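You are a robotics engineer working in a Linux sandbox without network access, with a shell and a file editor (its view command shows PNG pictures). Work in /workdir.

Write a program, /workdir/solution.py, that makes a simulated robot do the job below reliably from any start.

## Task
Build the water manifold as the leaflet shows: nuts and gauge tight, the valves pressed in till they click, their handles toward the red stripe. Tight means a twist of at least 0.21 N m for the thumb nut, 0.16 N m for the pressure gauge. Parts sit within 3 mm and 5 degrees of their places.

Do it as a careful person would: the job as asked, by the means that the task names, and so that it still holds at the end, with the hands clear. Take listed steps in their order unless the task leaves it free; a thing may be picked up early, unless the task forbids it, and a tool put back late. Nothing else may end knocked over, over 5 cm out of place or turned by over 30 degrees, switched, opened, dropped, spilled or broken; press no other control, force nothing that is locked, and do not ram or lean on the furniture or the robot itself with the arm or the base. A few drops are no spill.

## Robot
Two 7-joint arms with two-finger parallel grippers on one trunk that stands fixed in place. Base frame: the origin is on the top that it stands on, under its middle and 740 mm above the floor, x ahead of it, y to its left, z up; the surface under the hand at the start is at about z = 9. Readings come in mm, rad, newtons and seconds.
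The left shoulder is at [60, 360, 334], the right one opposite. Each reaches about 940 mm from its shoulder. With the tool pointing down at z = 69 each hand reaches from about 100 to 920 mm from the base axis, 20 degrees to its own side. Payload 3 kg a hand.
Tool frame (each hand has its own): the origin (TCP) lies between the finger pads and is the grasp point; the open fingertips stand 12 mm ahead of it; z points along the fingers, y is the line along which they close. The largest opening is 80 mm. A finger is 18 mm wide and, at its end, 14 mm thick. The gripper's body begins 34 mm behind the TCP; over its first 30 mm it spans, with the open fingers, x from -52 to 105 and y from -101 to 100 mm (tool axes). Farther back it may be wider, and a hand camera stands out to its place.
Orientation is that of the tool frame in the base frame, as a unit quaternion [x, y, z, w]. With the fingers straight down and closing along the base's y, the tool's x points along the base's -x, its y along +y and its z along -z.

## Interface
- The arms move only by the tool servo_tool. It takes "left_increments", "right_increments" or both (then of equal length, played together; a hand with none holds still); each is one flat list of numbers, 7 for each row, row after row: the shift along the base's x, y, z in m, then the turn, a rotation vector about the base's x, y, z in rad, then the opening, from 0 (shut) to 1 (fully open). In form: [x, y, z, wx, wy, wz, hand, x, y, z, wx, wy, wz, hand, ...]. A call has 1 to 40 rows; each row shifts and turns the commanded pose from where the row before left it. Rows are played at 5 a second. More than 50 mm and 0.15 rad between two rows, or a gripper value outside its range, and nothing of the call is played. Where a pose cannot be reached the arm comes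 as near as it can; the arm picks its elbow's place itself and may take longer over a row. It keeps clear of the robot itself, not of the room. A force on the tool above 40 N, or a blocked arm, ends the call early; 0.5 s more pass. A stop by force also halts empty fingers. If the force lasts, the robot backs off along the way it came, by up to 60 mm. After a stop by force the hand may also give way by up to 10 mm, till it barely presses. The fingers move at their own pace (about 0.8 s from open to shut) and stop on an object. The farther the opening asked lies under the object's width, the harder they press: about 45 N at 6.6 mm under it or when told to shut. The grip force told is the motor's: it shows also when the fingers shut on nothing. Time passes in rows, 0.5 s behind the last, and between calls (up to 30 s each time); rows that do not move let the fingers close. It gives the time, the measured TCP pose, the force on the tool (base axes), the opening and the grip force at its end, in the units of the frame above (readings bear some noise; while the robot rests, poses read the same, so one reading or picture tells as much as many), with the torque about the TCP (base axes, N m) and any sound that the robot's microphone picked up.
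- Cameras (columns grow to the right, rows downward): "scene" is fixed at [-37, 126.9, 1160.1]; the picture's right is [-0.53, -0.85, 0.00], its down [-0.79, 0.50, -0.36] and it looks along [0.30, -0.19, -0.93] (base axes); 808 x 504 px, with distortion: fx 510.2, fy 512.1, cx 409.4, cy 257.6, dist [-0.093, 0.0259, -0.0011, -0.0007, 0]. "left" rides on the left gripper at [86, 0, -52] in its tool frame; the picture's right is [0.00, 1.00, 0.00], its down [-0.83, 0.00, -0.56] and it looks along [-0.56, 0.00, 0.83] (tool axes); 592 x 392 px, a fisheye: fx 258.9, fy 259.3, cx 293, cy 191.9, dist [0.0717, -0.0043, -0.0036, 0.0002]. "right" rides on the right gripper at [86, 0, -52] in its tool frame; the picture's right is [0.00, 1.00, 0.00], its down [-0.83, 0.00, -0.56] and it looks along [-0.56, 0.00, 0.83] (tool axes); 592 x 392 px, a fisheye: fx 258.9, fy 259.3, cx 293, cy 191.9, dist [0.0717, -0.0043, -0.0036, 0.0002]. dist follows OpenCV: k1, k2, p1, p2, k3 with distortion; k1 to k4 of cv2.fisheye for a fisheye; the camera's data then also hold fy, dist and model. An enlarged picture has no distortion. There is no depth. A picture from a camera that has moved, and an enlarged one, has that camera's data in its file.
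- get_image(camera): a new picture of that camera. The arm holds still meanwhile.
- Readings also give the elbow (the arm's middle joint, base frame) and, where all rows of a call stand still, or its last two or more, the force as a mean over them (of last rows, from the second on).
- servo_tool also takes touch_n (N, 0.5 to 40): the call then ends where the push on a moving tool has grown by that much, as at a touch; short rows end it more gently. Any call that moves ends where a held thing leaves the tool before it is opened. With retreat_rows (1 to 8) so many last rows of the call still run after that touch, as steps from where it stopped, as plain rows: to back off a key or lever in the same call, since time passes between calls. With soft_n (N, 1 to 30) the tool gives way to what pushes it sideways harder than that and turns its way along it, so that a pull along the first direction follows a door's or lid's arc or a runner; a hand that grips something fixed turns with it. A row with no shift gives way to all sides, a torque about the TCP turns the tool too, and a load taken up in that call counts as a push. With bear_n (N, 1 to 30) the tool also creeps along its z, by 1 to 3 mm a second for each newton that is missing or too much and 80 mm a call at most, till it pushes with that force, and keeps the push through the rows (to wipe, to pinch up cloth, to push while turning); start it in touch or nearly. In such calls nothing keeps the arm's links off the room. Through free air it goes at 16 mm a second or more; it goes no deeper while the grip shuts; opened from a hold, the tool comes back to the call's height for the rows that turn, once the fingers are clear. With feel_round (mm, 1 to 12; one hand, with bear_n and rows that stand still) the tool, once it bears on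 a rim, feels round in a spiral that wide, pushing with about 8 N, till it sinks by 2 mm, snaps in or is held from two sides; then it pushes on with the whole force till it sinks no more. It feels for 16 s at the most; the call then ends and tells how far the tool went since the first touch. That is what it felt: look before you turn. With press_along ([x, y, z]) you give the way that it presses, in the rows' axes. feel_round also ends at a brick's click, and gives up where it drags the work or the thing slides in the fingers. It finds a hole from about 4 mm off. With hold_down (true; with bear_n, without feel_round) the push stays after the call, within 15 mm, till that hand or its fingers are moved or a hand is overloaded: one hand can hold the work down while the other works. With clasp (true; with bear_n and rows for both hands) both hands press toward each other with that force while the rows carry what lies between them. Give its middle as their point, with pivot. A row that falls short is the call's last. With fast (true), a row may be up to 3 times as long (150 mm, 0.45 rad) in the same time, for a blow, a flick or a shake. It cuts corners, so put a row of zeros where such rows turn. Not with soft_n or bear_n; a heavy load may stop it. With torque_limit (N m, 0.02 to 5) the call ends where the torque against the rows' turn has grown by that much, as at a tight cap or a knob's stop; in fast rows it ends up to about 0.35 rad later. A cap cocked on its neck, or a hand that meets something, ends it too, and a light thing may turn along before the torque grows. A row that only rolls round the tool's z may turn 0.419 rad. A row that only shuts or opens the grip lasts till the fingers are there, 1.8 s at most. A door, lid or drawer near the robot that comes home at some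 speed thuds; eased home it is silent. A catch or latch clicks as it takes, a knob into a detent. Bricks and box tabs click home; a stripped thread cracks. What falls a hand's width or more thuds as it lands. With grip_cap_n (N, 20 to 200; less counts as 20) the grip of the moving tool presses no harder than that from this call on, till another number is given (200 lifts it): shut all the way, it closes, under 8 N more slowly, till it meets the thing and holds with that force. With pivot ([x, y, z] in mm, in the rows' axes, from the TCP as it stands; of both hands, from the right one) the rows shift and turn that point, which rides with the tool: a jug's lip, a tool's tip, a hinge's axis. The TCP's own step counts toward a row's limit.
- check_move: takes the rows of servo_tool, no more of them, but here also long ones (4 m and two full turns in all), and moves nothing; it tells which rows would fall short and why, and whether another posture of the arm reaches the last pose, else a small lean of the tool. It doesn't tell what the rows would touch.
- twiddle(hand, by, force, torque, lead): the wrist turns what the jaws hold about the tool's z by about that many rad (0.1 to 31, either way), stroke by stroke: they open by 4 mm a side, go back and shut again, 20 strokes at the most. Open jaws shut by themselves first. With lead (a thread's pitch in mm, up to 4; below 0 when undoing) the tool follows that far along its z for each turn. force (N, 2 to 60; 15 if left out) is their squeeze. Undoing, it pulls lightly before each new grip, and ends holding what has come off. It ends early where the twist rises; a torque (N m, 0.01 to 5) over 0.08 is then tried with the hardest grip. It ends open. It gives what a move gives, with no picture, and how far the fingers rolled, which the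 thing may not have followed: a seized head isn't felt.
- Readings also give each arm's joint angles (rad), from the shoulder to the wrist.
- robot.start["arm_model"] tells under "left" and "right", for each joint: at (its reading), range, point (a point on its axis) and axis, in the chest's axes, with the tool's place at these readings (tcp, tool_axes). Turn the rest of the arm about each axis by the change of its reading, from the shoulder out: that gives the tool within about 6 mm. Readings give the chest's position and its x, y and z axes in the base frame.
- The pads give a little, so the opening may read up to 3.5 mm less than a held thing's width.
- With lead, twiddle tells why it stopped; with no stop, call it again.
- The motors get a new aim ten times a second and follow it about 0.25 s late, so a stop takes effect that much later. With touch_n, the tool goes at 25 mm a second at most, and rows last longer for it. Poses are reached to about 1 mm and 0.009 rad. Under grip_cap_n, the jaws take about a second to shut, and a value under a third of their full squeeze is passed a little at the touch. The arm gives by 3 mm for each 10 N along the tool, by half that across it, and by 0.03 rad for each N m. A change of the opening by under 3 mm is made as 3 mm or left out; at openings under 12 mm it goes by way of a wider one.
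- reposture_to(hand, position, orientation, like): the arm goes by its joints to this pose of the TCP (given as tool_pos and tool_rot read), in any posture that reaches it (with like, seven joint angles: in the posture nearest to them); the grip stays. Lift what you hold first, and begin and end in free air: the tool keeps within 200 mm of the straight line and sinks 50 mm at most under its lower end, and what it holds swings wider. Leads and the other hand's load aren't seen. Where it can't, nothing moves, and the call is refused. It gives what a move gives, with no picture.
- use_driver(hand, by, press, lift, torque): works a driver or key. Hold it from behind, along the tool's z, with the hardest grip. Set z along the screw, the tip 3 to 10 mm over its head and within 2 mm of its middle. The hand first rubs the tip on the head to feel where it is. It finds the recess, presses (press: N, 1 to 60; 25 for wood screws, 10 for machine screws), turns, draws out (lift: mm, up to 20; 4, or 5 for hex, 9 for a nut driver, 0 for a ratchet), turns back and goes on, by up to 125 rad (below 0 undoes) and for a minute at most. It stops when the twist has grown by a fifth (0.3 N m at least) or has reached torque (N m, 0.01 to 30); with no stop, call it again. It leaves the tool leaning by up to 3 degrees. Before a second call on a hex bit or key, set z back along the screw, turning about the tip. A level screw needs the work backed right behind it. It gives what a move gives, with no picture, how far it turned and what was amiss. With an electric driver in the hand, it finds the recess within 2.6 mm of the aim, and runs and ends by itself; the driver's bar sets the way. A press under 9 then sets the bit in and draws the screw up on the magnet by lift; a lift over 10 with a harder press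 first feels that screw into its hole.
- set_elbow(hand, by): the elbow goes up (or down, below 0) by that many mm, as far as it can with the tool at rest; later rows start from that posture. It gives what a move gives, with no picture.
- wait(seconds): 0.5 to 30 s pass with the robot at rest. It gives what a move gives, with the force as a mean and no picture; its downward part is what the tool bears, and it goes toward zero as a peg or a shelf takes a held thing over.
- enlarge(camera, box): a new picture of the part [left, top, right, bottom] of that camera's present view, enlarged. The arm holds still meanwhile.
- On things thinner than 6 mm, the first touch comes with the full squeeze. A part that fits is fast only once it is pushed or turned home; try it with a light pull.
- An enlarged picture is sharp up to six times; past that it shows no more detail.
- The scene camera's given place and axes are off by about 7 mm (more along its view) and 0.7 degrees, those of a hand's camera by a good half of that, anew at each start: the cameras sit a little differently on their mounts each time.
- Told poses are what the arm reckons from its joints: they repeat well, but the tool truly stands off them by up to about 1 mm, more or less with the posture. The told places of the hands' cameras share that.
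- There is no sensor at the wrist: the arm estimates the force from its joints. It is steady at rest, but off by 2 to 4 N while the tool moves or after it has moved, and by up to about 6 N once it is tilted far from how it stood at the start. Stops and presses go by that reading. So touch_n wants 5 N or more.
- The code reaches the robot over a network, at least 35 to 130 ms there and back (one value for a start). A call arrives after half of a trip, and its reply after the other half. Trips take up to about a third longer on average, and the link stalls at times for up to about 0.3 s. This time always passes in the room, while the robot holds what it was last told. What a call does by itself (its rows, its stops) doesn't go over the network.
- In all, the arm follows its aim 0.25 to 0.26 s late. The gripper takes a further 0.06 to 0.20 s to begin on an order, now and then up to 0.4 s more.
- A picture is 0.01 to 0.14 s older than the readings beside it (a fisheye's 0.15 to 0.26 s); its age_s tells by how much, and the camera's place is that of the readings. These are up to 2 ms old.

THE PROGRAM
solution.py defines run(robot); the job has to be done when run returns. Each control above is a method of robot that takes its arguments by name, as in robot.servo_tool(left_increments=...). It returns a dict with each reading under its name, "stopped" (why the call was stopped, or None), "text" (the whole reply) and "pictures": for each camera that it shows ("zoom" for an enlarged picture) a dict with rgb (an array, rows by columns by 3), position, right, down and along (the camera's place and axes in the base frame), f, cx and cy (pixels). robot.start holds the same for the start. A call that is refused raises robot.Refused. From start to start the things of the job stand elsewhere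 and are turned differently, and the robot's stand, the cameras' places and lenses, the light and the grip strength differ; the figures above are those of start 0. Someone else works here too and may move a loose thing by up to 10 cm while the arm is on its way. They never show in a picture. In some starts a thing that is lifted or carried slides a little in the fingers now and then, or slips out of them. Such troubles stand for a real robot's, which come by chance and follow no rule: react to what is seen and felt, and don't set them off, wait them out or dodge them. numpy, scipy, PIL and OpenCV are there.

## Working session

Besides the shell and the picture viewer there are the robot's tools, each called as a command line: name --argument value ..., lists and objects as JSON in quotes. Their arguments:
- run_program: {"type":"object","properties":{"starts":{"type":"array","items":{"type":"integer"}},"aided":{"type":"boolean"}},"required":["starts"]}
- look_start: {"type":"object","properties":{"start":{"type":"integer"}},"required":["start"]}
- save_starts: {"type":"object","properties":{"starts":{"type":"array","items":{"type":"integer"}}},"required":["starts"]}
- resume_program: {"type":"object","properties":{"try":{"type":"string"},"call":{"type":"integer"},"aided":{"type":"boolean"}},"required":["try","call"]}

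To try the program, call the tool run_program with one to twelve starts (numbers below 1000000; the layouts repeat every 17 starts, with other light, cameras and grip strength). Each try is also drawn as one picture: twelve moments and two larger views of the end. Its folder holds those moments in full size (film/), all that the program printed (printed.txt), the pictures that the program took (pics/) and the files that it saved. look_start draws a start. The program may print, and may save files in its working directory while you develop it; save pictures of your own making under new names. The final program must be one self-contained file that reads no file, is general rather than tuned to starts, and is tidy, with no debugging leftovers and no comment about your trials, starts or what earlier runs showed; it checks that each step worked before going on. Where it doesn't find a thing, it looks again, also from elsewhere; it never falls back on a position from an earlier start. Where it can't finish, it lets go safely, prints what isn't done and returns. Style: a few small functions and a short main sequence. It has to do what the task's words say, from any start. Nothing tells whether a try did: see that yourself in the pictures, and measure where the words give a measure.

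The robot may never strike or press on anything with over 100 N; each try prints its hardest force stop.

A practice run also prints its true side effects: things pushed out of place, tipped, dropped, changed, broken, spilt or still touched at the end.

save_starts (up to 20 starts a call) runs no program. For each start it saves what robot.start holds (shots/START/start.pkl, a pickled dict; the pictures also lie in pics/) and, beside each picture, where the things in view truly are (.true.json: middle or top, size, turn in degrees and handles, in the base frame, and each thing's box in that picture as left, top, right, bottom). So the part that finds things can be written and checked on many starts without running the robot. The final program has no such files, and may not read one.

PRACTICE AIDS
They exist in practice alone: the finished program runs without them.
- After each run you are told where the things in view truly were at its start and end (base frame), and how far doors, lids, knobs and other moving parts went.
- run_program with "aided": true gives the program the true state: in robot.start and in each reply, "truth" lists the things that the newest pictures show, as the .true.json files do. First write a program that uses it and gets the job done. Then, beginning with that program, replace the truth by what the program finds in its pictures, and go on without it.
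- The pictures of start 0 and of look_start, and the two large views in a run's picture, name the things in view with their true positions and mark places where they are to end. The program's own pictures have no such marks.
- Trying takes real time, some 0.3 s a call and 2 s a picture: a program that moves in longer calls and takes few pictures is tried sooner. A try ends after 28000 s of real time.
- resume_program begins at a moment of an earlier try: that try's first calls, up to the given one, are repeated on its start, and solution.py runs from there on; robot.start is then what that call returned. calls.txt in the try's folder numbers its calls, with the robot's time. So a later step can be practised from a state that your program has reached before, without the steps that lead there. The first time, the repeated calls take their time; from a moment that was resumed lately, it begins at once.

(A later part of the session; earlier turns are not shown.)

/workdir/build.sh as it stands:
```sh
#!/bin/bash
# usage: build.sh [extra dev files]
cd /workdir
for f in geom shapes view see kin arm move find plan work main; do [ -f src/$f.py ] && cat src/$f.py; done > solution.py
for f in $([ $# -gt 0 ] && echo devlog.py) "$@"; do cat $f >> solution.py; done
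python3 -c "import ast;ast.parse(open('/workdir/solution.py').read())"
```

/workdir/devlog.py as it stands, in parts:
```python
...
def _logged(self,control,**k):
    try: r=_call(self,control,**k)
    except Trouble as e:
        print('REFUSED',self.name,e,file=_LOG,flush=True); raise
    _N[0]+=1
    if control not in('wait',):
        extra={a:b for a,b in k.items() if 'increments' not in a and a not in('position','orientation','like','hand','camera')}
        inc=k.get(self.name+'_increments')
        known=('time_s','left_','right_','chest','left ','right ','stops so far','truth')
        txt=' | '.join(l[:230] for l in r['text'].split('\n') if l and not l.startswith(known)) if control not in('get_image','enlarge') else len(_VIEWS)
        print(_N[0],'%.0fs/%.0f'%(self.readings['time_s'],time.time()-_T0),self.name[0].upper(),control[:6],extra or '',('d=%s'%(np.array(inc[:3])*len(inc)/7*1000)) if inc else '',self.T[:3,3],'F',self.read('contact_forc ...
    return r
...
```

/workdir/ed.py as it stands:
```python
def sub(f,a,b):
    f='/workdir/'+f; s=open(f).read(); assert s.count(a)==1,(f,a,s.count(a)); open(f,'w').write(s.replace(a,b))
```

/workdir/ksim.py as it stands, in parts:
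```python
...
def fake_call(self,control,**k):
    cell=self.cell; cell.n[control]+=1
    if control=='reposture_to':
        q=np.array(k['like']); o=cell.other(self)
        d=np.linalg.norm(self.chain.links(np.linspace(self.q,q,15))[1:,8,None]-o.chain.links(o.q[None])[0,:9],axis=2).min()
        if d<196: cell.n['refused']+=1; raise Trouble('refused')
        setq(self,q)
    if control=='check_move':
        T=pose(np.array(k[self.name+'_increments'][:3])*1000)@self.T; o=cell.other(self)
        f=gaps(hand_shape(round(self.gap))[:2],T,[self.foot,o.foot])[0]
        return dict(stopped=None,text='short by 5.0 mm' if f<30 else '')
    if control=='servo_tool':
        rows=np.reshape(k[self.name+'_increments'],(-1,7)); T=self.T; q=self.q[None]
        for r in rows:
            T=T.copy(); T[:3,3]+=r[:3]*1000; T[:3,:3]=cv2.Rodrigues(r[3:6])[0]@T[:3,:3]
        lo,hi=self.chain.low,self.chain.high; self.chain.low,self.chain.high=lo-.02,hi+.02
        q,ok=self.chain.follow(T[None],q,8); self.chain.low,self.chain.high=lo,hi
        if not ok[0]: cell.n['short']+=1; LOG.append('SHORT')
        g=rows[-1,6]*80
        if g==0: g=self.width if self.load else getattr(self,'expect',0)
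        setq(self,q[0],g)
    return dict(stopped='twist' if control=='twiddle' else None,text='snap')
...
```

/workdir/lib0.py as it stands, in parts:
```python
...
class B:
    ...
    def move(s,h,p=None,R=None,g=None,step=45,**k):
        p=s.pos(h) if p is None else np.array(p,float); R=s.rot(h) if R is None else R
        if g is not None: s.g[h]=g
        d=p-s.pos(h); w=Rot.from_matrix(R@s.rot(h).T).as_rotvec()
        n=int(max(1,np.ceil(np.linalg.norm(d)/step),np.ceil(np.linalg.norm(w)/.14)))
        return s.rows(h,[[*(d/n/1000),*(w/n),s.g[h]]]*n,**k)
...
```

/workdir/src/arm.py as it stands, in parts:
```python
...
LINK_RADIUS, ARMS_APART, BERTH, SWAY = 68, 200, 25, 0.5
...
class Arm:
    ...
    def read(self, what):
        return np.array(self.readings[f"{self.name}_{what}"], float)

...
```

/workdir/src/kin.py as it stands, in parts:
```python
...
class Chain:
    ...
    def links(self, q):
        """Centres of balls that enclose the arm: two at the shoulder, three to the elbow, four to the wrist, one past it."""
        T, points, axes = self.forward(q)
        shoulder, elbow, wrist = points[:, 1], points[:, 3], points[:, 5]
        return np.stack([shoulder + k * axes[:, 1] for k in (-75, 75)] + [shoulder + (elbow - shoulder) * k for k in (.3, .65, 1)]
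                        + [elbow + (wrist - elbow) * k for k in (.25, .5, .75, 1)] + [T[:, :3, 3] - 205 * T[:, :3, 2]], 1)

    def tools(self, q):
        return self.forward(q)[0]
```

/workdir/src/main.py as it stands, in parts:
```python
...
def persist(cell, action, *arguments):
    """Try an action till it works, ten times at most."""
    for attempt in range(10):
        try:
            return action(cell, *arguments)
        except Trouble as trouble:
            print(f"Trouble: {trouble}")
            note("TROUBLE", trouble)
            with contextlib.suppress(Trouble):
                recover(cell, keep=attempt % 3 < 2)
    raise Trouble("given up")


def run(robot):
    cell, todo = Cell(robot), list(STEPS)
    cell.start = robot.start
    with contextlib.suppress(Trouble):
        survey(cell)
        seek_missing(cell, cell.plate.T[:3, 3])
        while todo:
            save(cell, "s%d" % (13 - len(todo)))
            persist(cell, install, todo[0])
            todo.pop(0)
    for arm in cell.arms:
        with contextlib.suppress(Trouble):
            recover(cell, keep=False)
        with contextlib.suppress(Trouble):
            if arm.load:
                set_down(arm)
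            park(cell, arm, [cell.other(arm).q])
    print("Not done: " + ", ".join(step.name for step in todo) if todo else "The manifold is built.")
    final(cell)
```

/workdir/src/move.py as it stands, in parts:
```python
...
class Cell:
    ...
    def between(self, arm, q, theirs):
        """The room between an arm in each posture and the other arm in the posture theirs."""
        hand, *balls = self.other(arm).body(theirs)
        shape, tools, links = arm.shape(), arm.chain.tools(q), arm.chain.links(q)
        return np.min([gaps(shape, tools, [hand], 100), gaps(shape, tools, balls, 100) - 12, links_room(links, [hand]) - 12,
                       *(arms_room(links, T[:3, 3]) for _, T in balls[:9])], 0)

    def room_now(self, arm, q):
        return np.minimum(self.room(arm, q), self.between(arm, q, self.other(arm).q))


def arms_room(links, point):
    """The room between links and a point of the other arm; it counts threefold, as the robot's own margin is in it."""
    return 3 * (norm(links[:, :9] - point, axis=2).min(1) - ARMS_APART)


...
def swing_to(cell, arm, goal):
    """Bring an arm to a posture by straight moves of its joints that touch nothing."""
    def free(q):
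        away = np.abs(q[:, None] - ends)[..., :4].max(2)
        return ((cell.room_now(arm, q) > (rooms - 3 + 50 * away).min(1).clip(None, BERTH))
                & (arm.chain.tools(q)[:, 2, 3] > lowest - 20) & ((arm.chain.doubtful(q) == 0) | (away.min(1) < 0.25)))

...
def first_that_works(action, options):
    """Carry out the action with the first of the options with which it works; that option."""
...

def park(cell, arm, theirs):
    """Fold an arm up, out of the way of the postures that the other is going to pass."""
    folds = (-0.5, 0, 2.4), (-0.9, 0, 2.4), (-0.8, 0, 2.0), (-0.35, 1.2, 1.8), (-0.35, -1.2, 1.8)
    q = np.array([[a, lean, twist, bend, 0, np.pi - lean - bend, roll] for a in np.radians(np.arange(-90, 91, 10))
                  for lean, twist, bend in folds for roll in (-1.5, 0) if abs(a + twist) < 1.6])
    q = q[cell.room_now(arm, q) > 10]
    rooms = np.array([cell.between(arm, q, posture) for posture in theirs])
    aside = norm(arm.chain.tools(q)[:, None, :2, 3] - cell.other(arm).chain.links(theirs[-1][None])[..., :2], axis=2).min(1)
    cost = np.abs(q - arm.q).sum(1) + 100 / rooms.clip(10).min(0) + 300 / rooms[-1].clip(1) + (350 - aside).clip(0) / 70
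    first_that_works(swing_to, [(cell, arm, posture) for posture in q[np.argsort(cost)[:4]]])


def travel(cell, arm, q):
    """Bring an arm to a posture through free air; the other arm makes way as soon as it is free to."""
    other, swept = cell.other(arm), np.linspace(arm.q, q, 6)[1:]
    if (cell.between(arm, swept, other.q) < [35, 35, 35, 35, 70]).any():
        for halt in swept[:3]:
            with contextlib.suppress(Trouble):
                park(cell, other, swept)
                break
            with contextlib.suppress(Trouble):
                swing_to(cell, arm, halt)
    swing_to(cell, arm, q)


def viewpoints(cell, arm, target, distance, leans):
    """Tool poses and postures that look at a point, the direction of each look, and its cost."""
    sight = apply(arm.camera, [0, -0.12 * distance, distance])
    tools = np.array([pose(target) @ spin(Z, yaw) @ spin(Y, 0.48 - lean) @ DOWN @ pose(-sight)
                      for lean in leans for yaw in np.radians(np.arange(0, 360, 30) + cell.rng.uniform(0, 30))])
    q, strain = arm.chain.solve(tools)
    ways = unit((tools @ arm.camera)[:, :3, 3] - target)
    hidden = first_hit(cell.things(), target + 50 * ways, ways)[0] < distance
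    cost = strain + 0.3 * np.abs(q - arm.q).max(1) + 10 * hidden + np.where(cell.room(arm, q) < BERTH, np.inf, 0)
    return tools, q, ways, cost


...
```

```bash
cd /workdir && export OMP_NUM_THREADS=1 OPENBLAS_NUM_THREADS=1; cat > e_.py <<'E'
from ed import sub
sub('src/move.py','''    """The room between links and a point of the other arm; it counts threefold, as the robot's own margin is in it."""
    return 3 * (norm(links[:, :9] - point, axis=2).min(1) - ARMS_APART)
''','''    """The room between links and a point of the other arm; the distance that the robot keeps has a berth in it."""
    beyond = norm(links[:, :9] - point, axis=2).min(1) - ARMS_APART
    return 2 * beyond + BERTH * (beyond > 0)
''')
sub('ksim.py',"if f<30 else","if f<30 and self.gap>50 else")
E
python3 e_.py; nohup python3 ksim.py 0 > /tmp/k0.txt 2>&1 &
sleep 570; cut -c1-220 /tmp/k0.txt
```

```text
1 0 125s swings 127 noway 0 ref 0 short 0 []
2 0 183s swings 159 noway 11 ref 0 short 0 ["6:gauge h0 [' room there']", '10:red valve h2 ']
3 0 90s swings 149 noway 0 ref 0 short 1 ['7:blue valve h2 ']
0 0 400s swings 185 noway 147 ref 0 short 0 ['5:nut h2 ', '7:blue valve h2 ', '12:red valve h2 ']
5 0 106s swings 174 noway 0 ref 0 short 1 ['8:blue valve h2 ', "12:red valve h1 ['n its place']"]
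```

```bash
cd /workdir && grep -v "^hold\|^last\|^aim\|^left\|^taker\|^meet\|^ \[" /tmp/ksim_0_0.txt | awk '/NOWAY/{n++; if(n%14!=1) next} /EXHAUSTED park/{next} 1' | cut -c1-300 | head -40; echo; grep NOWAY /tmp/ksim_2_0.txt | cut -c1-300 | head -7
```

```text
pick blue bar right 41 [ 0.  8. 20.] [ 0.  0. -1.] [-0. -0. -1.]
pick red bar left 41 [ 0.  8. 20.] [ 0.    0.26 -0.97] [-0.26  0.03 -0.97]
pick strap left 36 [-1.29  0.   17.83] [ 0.26  0.   -0.97] [-0.15  0.21 -0.97]
pick strap left 36 [ 0.  0. 15.] [ 0.  0. -1.] [ 0.  0. -1.]
pick nut right 43 [ 0.   0.  15.5] [ 0.  0. -1.] [-0. -0. -1.]
pick nut left 43 [ 2.   -3.46 19.93] [-0.25  0.43 -0.87] [ 0.07 -0.5  -0.87]
pick gauge left 62 [ 0.  0. 31.] [ 0.  0. -1.] [-0.  0. -1.]
pick blue valve right 47 [ 6.    5.66 49.66] [ 0.   -0.71 -0.71] [ 0.21  0.68 -0.71]
pick blue valve right 27 [0.  4.  4.5] [ 0. -1.  0.] [-0.  0. -1.]
pick blue valve right 27 [0.   7.73 2.43] [ 0.   -0.97  0.26] [-0.25 -0.08 -0.97]
pick red valve right 27 [0.  4.  4.5] [ 0. -1.  0.] [-0.  0. -1.]
NOWAY the right arm has no free way first_that_works rooms [36.19 11.26] from [ 218.55 -171.    622.34] to [ 183.34 -573.86  622.34] q [-1.05 -0.8   0.    2.    0.    1.94 -1.5 ] other [ 0.98  0.29  0.31  2.25  0.06  0.49 -0.77] A:  |o  |f  B:  |o  |f 
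pick red valve left 21 [-2.07  7.73  4.5 ] [ 0.26 -0.97  0.  ] [ 0.24 -0.09 -0.97]
NOWAY the right arm has no free way first_that_works rooms [ 6.88 11.98] from [ 316.35 -665.69  397.76] to [ 292.82 -225.62  497.46] q [ 0.52 -0.9   0.    2.4   0.    1.64  0.  ] other [ 1.02  0.13  0.23  2.25 -0.33  0.84 -0.56] A:  |o  |f  B:  |o  |f 
NOWAY the right arm has no room there first_that_works rooms [-1.61 18.64] from [ 316.35 -665.69  397.76] to [ 434.76 -223.63  397.76] q [ 0.35 -0.5   0.    2.4   0.    1.24 -1.5 ] other [ 1.04  0.23  0.23  2.14 -0.27  0.82 -0.62] A:  |o  |f  B:  |o  |f 
NOWAY the right arm has no room there first_that_works rooms [-13.47  16.7 ] from [ 316.35 -665.69  397.76] to [ 324.77 -313.4   497.46] q [ 0.17 -0.9   0.    2.4   0.    1.64  0.  ] other [ 1.06  0.33  0.24  2.02 -0.21  0.8  -0.69] A:  |o  |f  B:  |o  |f 
NOWAY the right arm has no free way first_that_works rooms [-13.47  14.77] from [ 316.35 -665.69  397.76] to [ 306.75 -360.09  622.34] q [ 0.   -0.8   0.    2.    0.    1.94  0.  ] other [ 1.06  0.33  0.24  2.02 -0.21  0.8  -0.69] A:  |o  |f  B:  |o  |f 
NOWAY the right arm has no room there first_that_works rooms [-13.47  14.77] from [ 316.35 -665.69  397.76] to [ 328.86 -360.1   497.46] q [ 0.   -0.9   0.    2.4   0.    1.64  0.  ] other [ 1.06  0.33  0.24  2.02 -0.21  0.8  -0.69] A:  |o  |f  B:  |o  |f 
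NOWAY the right arm has no room there first_that_works rooms [ 8.99 74.22] from [ 316.35 -665.69  397.76] to [ 324.77 -313.4   497.46] q [ 0.17 -0.9   0.    2.4   0.    1.64  0.  ] other [ 0.89  0.6   0.39  1.87  0.29  0.5  -1.25] A:  |o  |f  links[1 8] 200 B:  |o  |f 
NOWAY the right arm has no room there first_that_works rooms [ 8.99 48.39] from [ 316.35 -665.69  397.76] to [ 452.78 -290.81  397.76] q [ 0.17 -0.5   0.    2.4   0.    1.24  0.  ] other [ 0.89  0.6   0.39  1.87  0.29  0.5  -1.25] A:  |o  |f  links[1 8] 200 B:  |o  |f 
NOWAY the left arm has no room there travel rooms [ 25.49 -51.32] from [ 248.48 -297.33  142.31] to [ 240.95 -321.79  149.65] q [1.06 0.63 0.23 1.72 0.36 0.65 0.51] other [-0.87 -0.5   0.    2.4   0.    1.24  0.  ] A:  |o  |f  links[8 1] 200 B:  |o  |f  links[8 1] 174
NOWAY the right arm has no room there first_that_works rooms [ 8.99 64.39] from [ 316.35 -665.69  397.76] to [ 328.85 -360.09  497.46] q [ 0.   -0.9   0.    2.4   0.    1.64 -1.5 ] other [ 0.89  0.6   0.39  1.87  0.29  0.5  -1.25] A:  |o  |f  links[1 8] 200 B:  |o  |f 
NOWAY the right arm has no room there first_that_works rooms [ 8.99 34.66] from [ 316.35 -665.69  397.76] to [  59.9  -629.06  497.46] q [-1.57 -0.9   0.    2.4   0.    1.64  0.  ] other [ 0.89  0.6   0.39  1.87  0.29  0.5  -1.25] A:  |o  |f  links[1 8] 200 B:  |o  |f 
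pick red valve left 79 [-2.07  7.73 33.4 ] [ 0.26 -0.97  0.  ] [-0.24  0.1  -0.97]

NOWAY the right arm has no free way first_that_works rooms [14. 14.] from [ 405.54 -160.41  397.89] to [ 292.96 -225.42  497.59] q [ 0.52 -0.9   0.    2.4   0.    1.64  0.  ] other [ 1.01  0.57  0.24  1.82 -0.18  0.77 -1.26] A:  |o  |f  B:  |o  |f 
NOWAY the right arm has no free way first_that_works rooms [14. 14.] from [ 405.54 -160.41  397.89] to [ 273.79 -236.5   622.45] q [ 0.52 -0.8   0.    2.    0.    1.94  0.  ] other [ 1.01  0.57  0.24  1.82 -0.18  0.77 -1.26] A:  |o  |f  B:  |o  |f 
NOWAY the right arm has no room there first_that_works rooms [14. 14.] from [ 405.54 -160.41  397.89] to [ 292.98 -225.42  497.59] q [ 0.52 -0.9   0.    2.4   0.    1.64 -1.5 ] other [ 1.01  0.57  0.24  1.82 -0.18  0.77 -1.26] A:  |o  |f  B:  |o  |f 
NOWAY the right arm has no room there first_that_works rooms [14. 14.] from [ 405.54 -160.41  397.89] to [ 273.8  -236.5   622.45] q [ 0.52 -0.8   0.    2.    0.    1.94 -1.5 ] other [ 1.01  0.57  0.24  1.82 -0.18  0.77 -1.26] A:  |o  |f  B:  |o  |f 
NOWAY the left arm has no room there travel rooms [20.05 -2.55] from [ 278.54 -252.32  131.65] to [ 301.24 -212.09  140.74] q [ 0.94  0.48  0.24  1.94 -0.16  0.74 -1.16] other [ 0.52 -0.5   0.    2.4   0.    1.24  0.  ] A:  |o  |f  B:  |o  |f 
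NOWAY the left arm has no room there travel rooms [ 20.05 -39.59] from [ 278.54 -252.32  131.65] to [ 335.19 -123.14  153.32] q [ 0.82  0.29  0.23  2.2  -0.11  0.66 -0.97] other [ 0.52 -0.5   0.    2.4   0.    1.24  0.  ] A:  |o  |f  B:  |o h5-other0:-11.1 |f  L9-other0:-28 L9-other2:6
NOWAY the right arm has no room there first_that_works rooms [14. 14.] from [ 405.54 -160.41  397.89] to [ 292.96 -225.42  497.59] q [ 0.52 -0.9   0.    2.4   0.    1.64  0.  ] other [ 1.01  0.57  0.24  1.82 -0.18  0.77 -1.26] A:  |o  |f  B:  |o  |f 
```

```bash
cd /workdir && export OMP_NUM_THREADS=1 OPENBLAS_NUM_THREADS=1; pkill -f ksim.py; cat > e_.py <<'E'
from ed import sub
s=open('src/move.py').read()
i,j=s.index('def park('),s.index('def viewpoints(')
s=s[:i]+'''def park(cell, arm, theirs):
    """Fold an arm up, out of the way of the postures that the other is going to pass; that one first leaves its shoulder free."""
    other, folds = cell.other(arm), [(-0.5, 0, 2.4), (-0.9, 0, 2.4), (-0.8, 0, 2.0), (-0.35, 1.2, 1.8), (-0.35, -1.2, 1.8)]
    q = np.array([[a, lean, twist, bend, 0, np.pi - lean - bend, roll] for a in np.radians(np.arange(-90, 91, 10))
                  for lean, twist, bend in folds for roll in (-1.5, 0) if abs(a + twist) < 1.6])
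    rooms = np.array([cell.between(arm, q, posture) for posture in theirs])
    aside = norm(arm.chain.tools(q)[:, None, :2, 3] - other.chain.links(theirs[-1][None])[..., :2], axis=2).min(1)
    q = q[np.argsort(np.abs(q - arm.q).sum(1) + 100 / rooms.clip(10).min(0) + 300 / rooms[-1].clip(1) + (350 - aside).clip(0) / 70)]
    if np.abs(q[0] - arm.q).max() > 0.1:
        if arms_room(other.chain.links(other.q[None]), arm.chain.point[1]) < 200:
            with contextlib.suppress(Trouble):
                swing_to(cell, other, other.q - (0.25, 0.1, 0, 0, 0, 0, 0))
        first_that_works(swing_to, [(cell, arm, posture) for posture in q[cell.room_now(arm, q) > 10][:4]])


def travel(cell, arm, q):
    """Bring an arm to a posture through free air; the other arm makes way."""
    other, swept = cell.other(arm), np.linspace(arm.q, q, 6)[1:]
    if (cell.between(arm, swept, other.q) < [35, 35, 35, 35, 70]).any():
        with contextlib.suppress(Trouble):
            park(cell, other, swept)
    swing_to(cell, arm, q)


'''+s[j:]
open('src/move.py','w').write(s)
E
python3 e_.py; nohup python3 ksim.py 0 > /tmp/k0.txt 2>&1 &
sleep 570; cut -c1-220 /tmp/k0.txt
```

```text
1 0 106s swings 126 noway 0 ref 0 short 0 []
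0 0 212s swings 182 noway 5 ref 0 short 0 ['5:nut h2 ', '7:blue valve h2 ', '12:red valve h2 ']
2 0 130s swings 165 noway 0 ref 0 short 0 ['10:red valve h2 ']
3 0 124s swings 148 noway 0 ref 0 short 1 ['7:blue valve h2 ']
4 0 150s swings 149 noway 17 ref 0 short 0 []
5 0 84s swings 172 noway 0 ref 0 short 1 ['8:blue valve h2 ', "12:red valve h1 ['n its place']"]
6 0 69s swings 168 noway 0 ref 0 short 0 ['12:red valve h2 ']
8 0 112s swings 193 noway 8 ref 0 short 0 ['5:nut h2 ', '6:gauge h1 ', '10:red valve h2 ', '12:red valve h2 ']
7 0 150s swings 168 noway 12 ref 0 short 0 ['12:red valve h2 ']
```

```bash
sleep 420; cut -c1-220 /tmp/k0.txt | tail -8; for l in 4 7 8; do grep NOWAY /tmp/ksim_${l}_0.txt | awk 'NR%4==1' | cut -c1-290; done
```

```text
9 0 63s swings 145 noway 2 ref 0 short 0 ['2:strap h1 ', '9:blue valve h2 ']
10 0 64s swings 166 noway 0 ref 0 short 0 []
11 0 61s swings 146 noway 0 ref 0 short 0 []
12 0 70s swings 143 noway 1 ref 0 short 0 ['6:gauge h1 ', "10:red valve h1 ['n its place']"]
14 0 80s swings 159 noway 0 ref 0 short 0 ['5:nut h2 ', '6:gauge h1 ']
13 0 135s swings 179 noway 5 ref 0 short 0 ["8:blue valve h1 ['n its place']", '10:red valve h2 ', "12:red valve h2 [' tight spot']"]
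15 0 76s swings 142 noway 0 ref 0 short 1 []
16 0 109s swings 188 noway 0 ref 0 short 0 ['6:gauge h1 ', '8:blue valve h2 ', '10:red valve h2 ', "11:red valve h1 ['n its place']", "12:red valve h1 ['n its place']"]
NOWAY the left arm has no room there park rooms [ 15.09 -17.73] from [ 253.66 -401.19  160.35] to [ 444.13 -340.35  238.74] q [0.92 0.81 0.13 1.17 0.32 0.98 1.69] other [-0.17 -0.5   0.    2.4   0.    1.24  0.  ] A:  |o  |f  links[8 1] 202 B:  |o  |f  L9-other2:-6
NOWAY the right arm has no free way first_that_works rooms [25.76 10.85] from [ 452.82 -429.29  397.81] to [ 452.86 -290.73  397.81] q [ 0.17 -0.5   0.    2.4   0.    1.24  0.  ] other [1.17 0.91 0.13 1.17 0.32 0.98 1.69] A:  |o  |f  links[1 8] 202 B:  |o  |f 
NOWAY the left arm has no room there park rooms [ 15.09 -17.73] from [ 253.66 -401.19  160.35] to [ 444.13 -340.35  238.74] q [0.92 0.81 0.13 1.17 0.32 0.98 1.69] other [-0.17 -0.5   0.    2.4   0.    1.24  0.  ] A:  |o  |f  links[8 1] 202 B:  |o  |f  L9-other2:-6
NOWAY the right arm has no room there first_that_works rooms [25.76 10.85] from [ 452.82 -429.29  397.81] to [ 303.01 -317.1   622.41] q [ 0.17 -0.8   0.    2.    0.    1.94  0.  ] other [1.17 0.91 0.13 1.17 0.32 0.98 1.69] A:  |o  |f  links[1 8] 202 B:  |o  |f 
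NOWAY the right arm has no room there first_that_works rooms [25.81 56.89] from [ 463.24 -152.74  156.73] to [ 452.81 -290.64  397.81] q [ 0.17 -0.5   0.    2.4   0.    1.24 -1.5 ] other [ 0.34  0.37  0.51  2.22  1.21  0.24 -0.49] A:  |o  |f  B:  |o  |f 
NOWAY the right arm has no free way first_that_works rooms [35.53 14.33] from [ 452.68 -429.48  397.8 ] to [  59.76 -606.74  622.41] q [-1.57 -0.8   0.    2.    0.    1.94 -1.5 ] other [ 1.06  0.4   0.15  1.91 -0.41  1.1  -0.73] A:  |o  |f  B:  |o  |f 
NOWAY the right arm has no room there first_that_works rooms [26.24 29.24] from [ 434.75 -223.65  397.8 ] to [ 106.44 -624.82  497.5 ] q [-1.4  -0.9   0.    2.4   0.    1.64 -1.5 ] other [ 0.95  0.2   0.37  2.25 -0.34  1.04 -0.41] A:  |o  |f  B:  |o  |f 
NOWAY the right arm has no free way first_that_works rooms [14.97 14.97] from [ 452.76 -290.96  397.8 ] to [ 324.74 -313.5   497.5 ] q [ 0.17 -0.9   0.    2.4   0.    1.64 -1.5 ] other [ 1.08  0.69  0.22  1.72 -0.21  0.75 -1.57] A:  |o  |f  B:  |o  |f 
NOWAY the right arm has no free way first_that_works rooms [42.41 11.54] from [ 249.11 -201.37  622.25] to [ 183.43 -573.77  622.25] q [-1.05 -0.8   0.    2.    0.    1.94 -1.5 ] other [ 1.01  0.22  0.34  2.31  0.17  0.61 -1.6 ] A:  |o  |f  B:  |o  |f 
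NOWAY the right arm has no room there first_that_works rooms [73.39 88.  ] from [ 540.15 -245.26  161.  ] to [ 259.45 -705.55  397.69] q [-1.05 -0.5   0.    2.4   0.    1.24  0.  ] other [ 0.87 -0.5   0.    2.4   0.    1.24 -1.5 ] A:  |o  |f  B:  |o  |f 
```

```bash
cd /workdir && export OMP_NUM_THREADS=1 OPENBLAS_NUM_THREADS=1; cat > e_.py <<'E'
from ed import sub
sub('src/main.py','''    for attempt in range(10):
''','''    for arm in cell.arms:
        arm.chain.shunned.clear()
    for attempt in range(10):
''')
sub('devlog.py',"""    if control not in('wait',):""","""    if control=='check_move':
        if 'short' in r['text']: print('CHECK',r['text'][:150],file=_LOG,flush=True)
    elif control not in('wait',):""")
E
python3 e_.py; grep -n "check_move" runs/028_start8/calls.txt | head -2; ./build.sh none.py && rm -rf bak/src_i && cp -r src bak/src_i
```

```text
72:72 133.0 s check_move
75:75 135.2 s check_move
```

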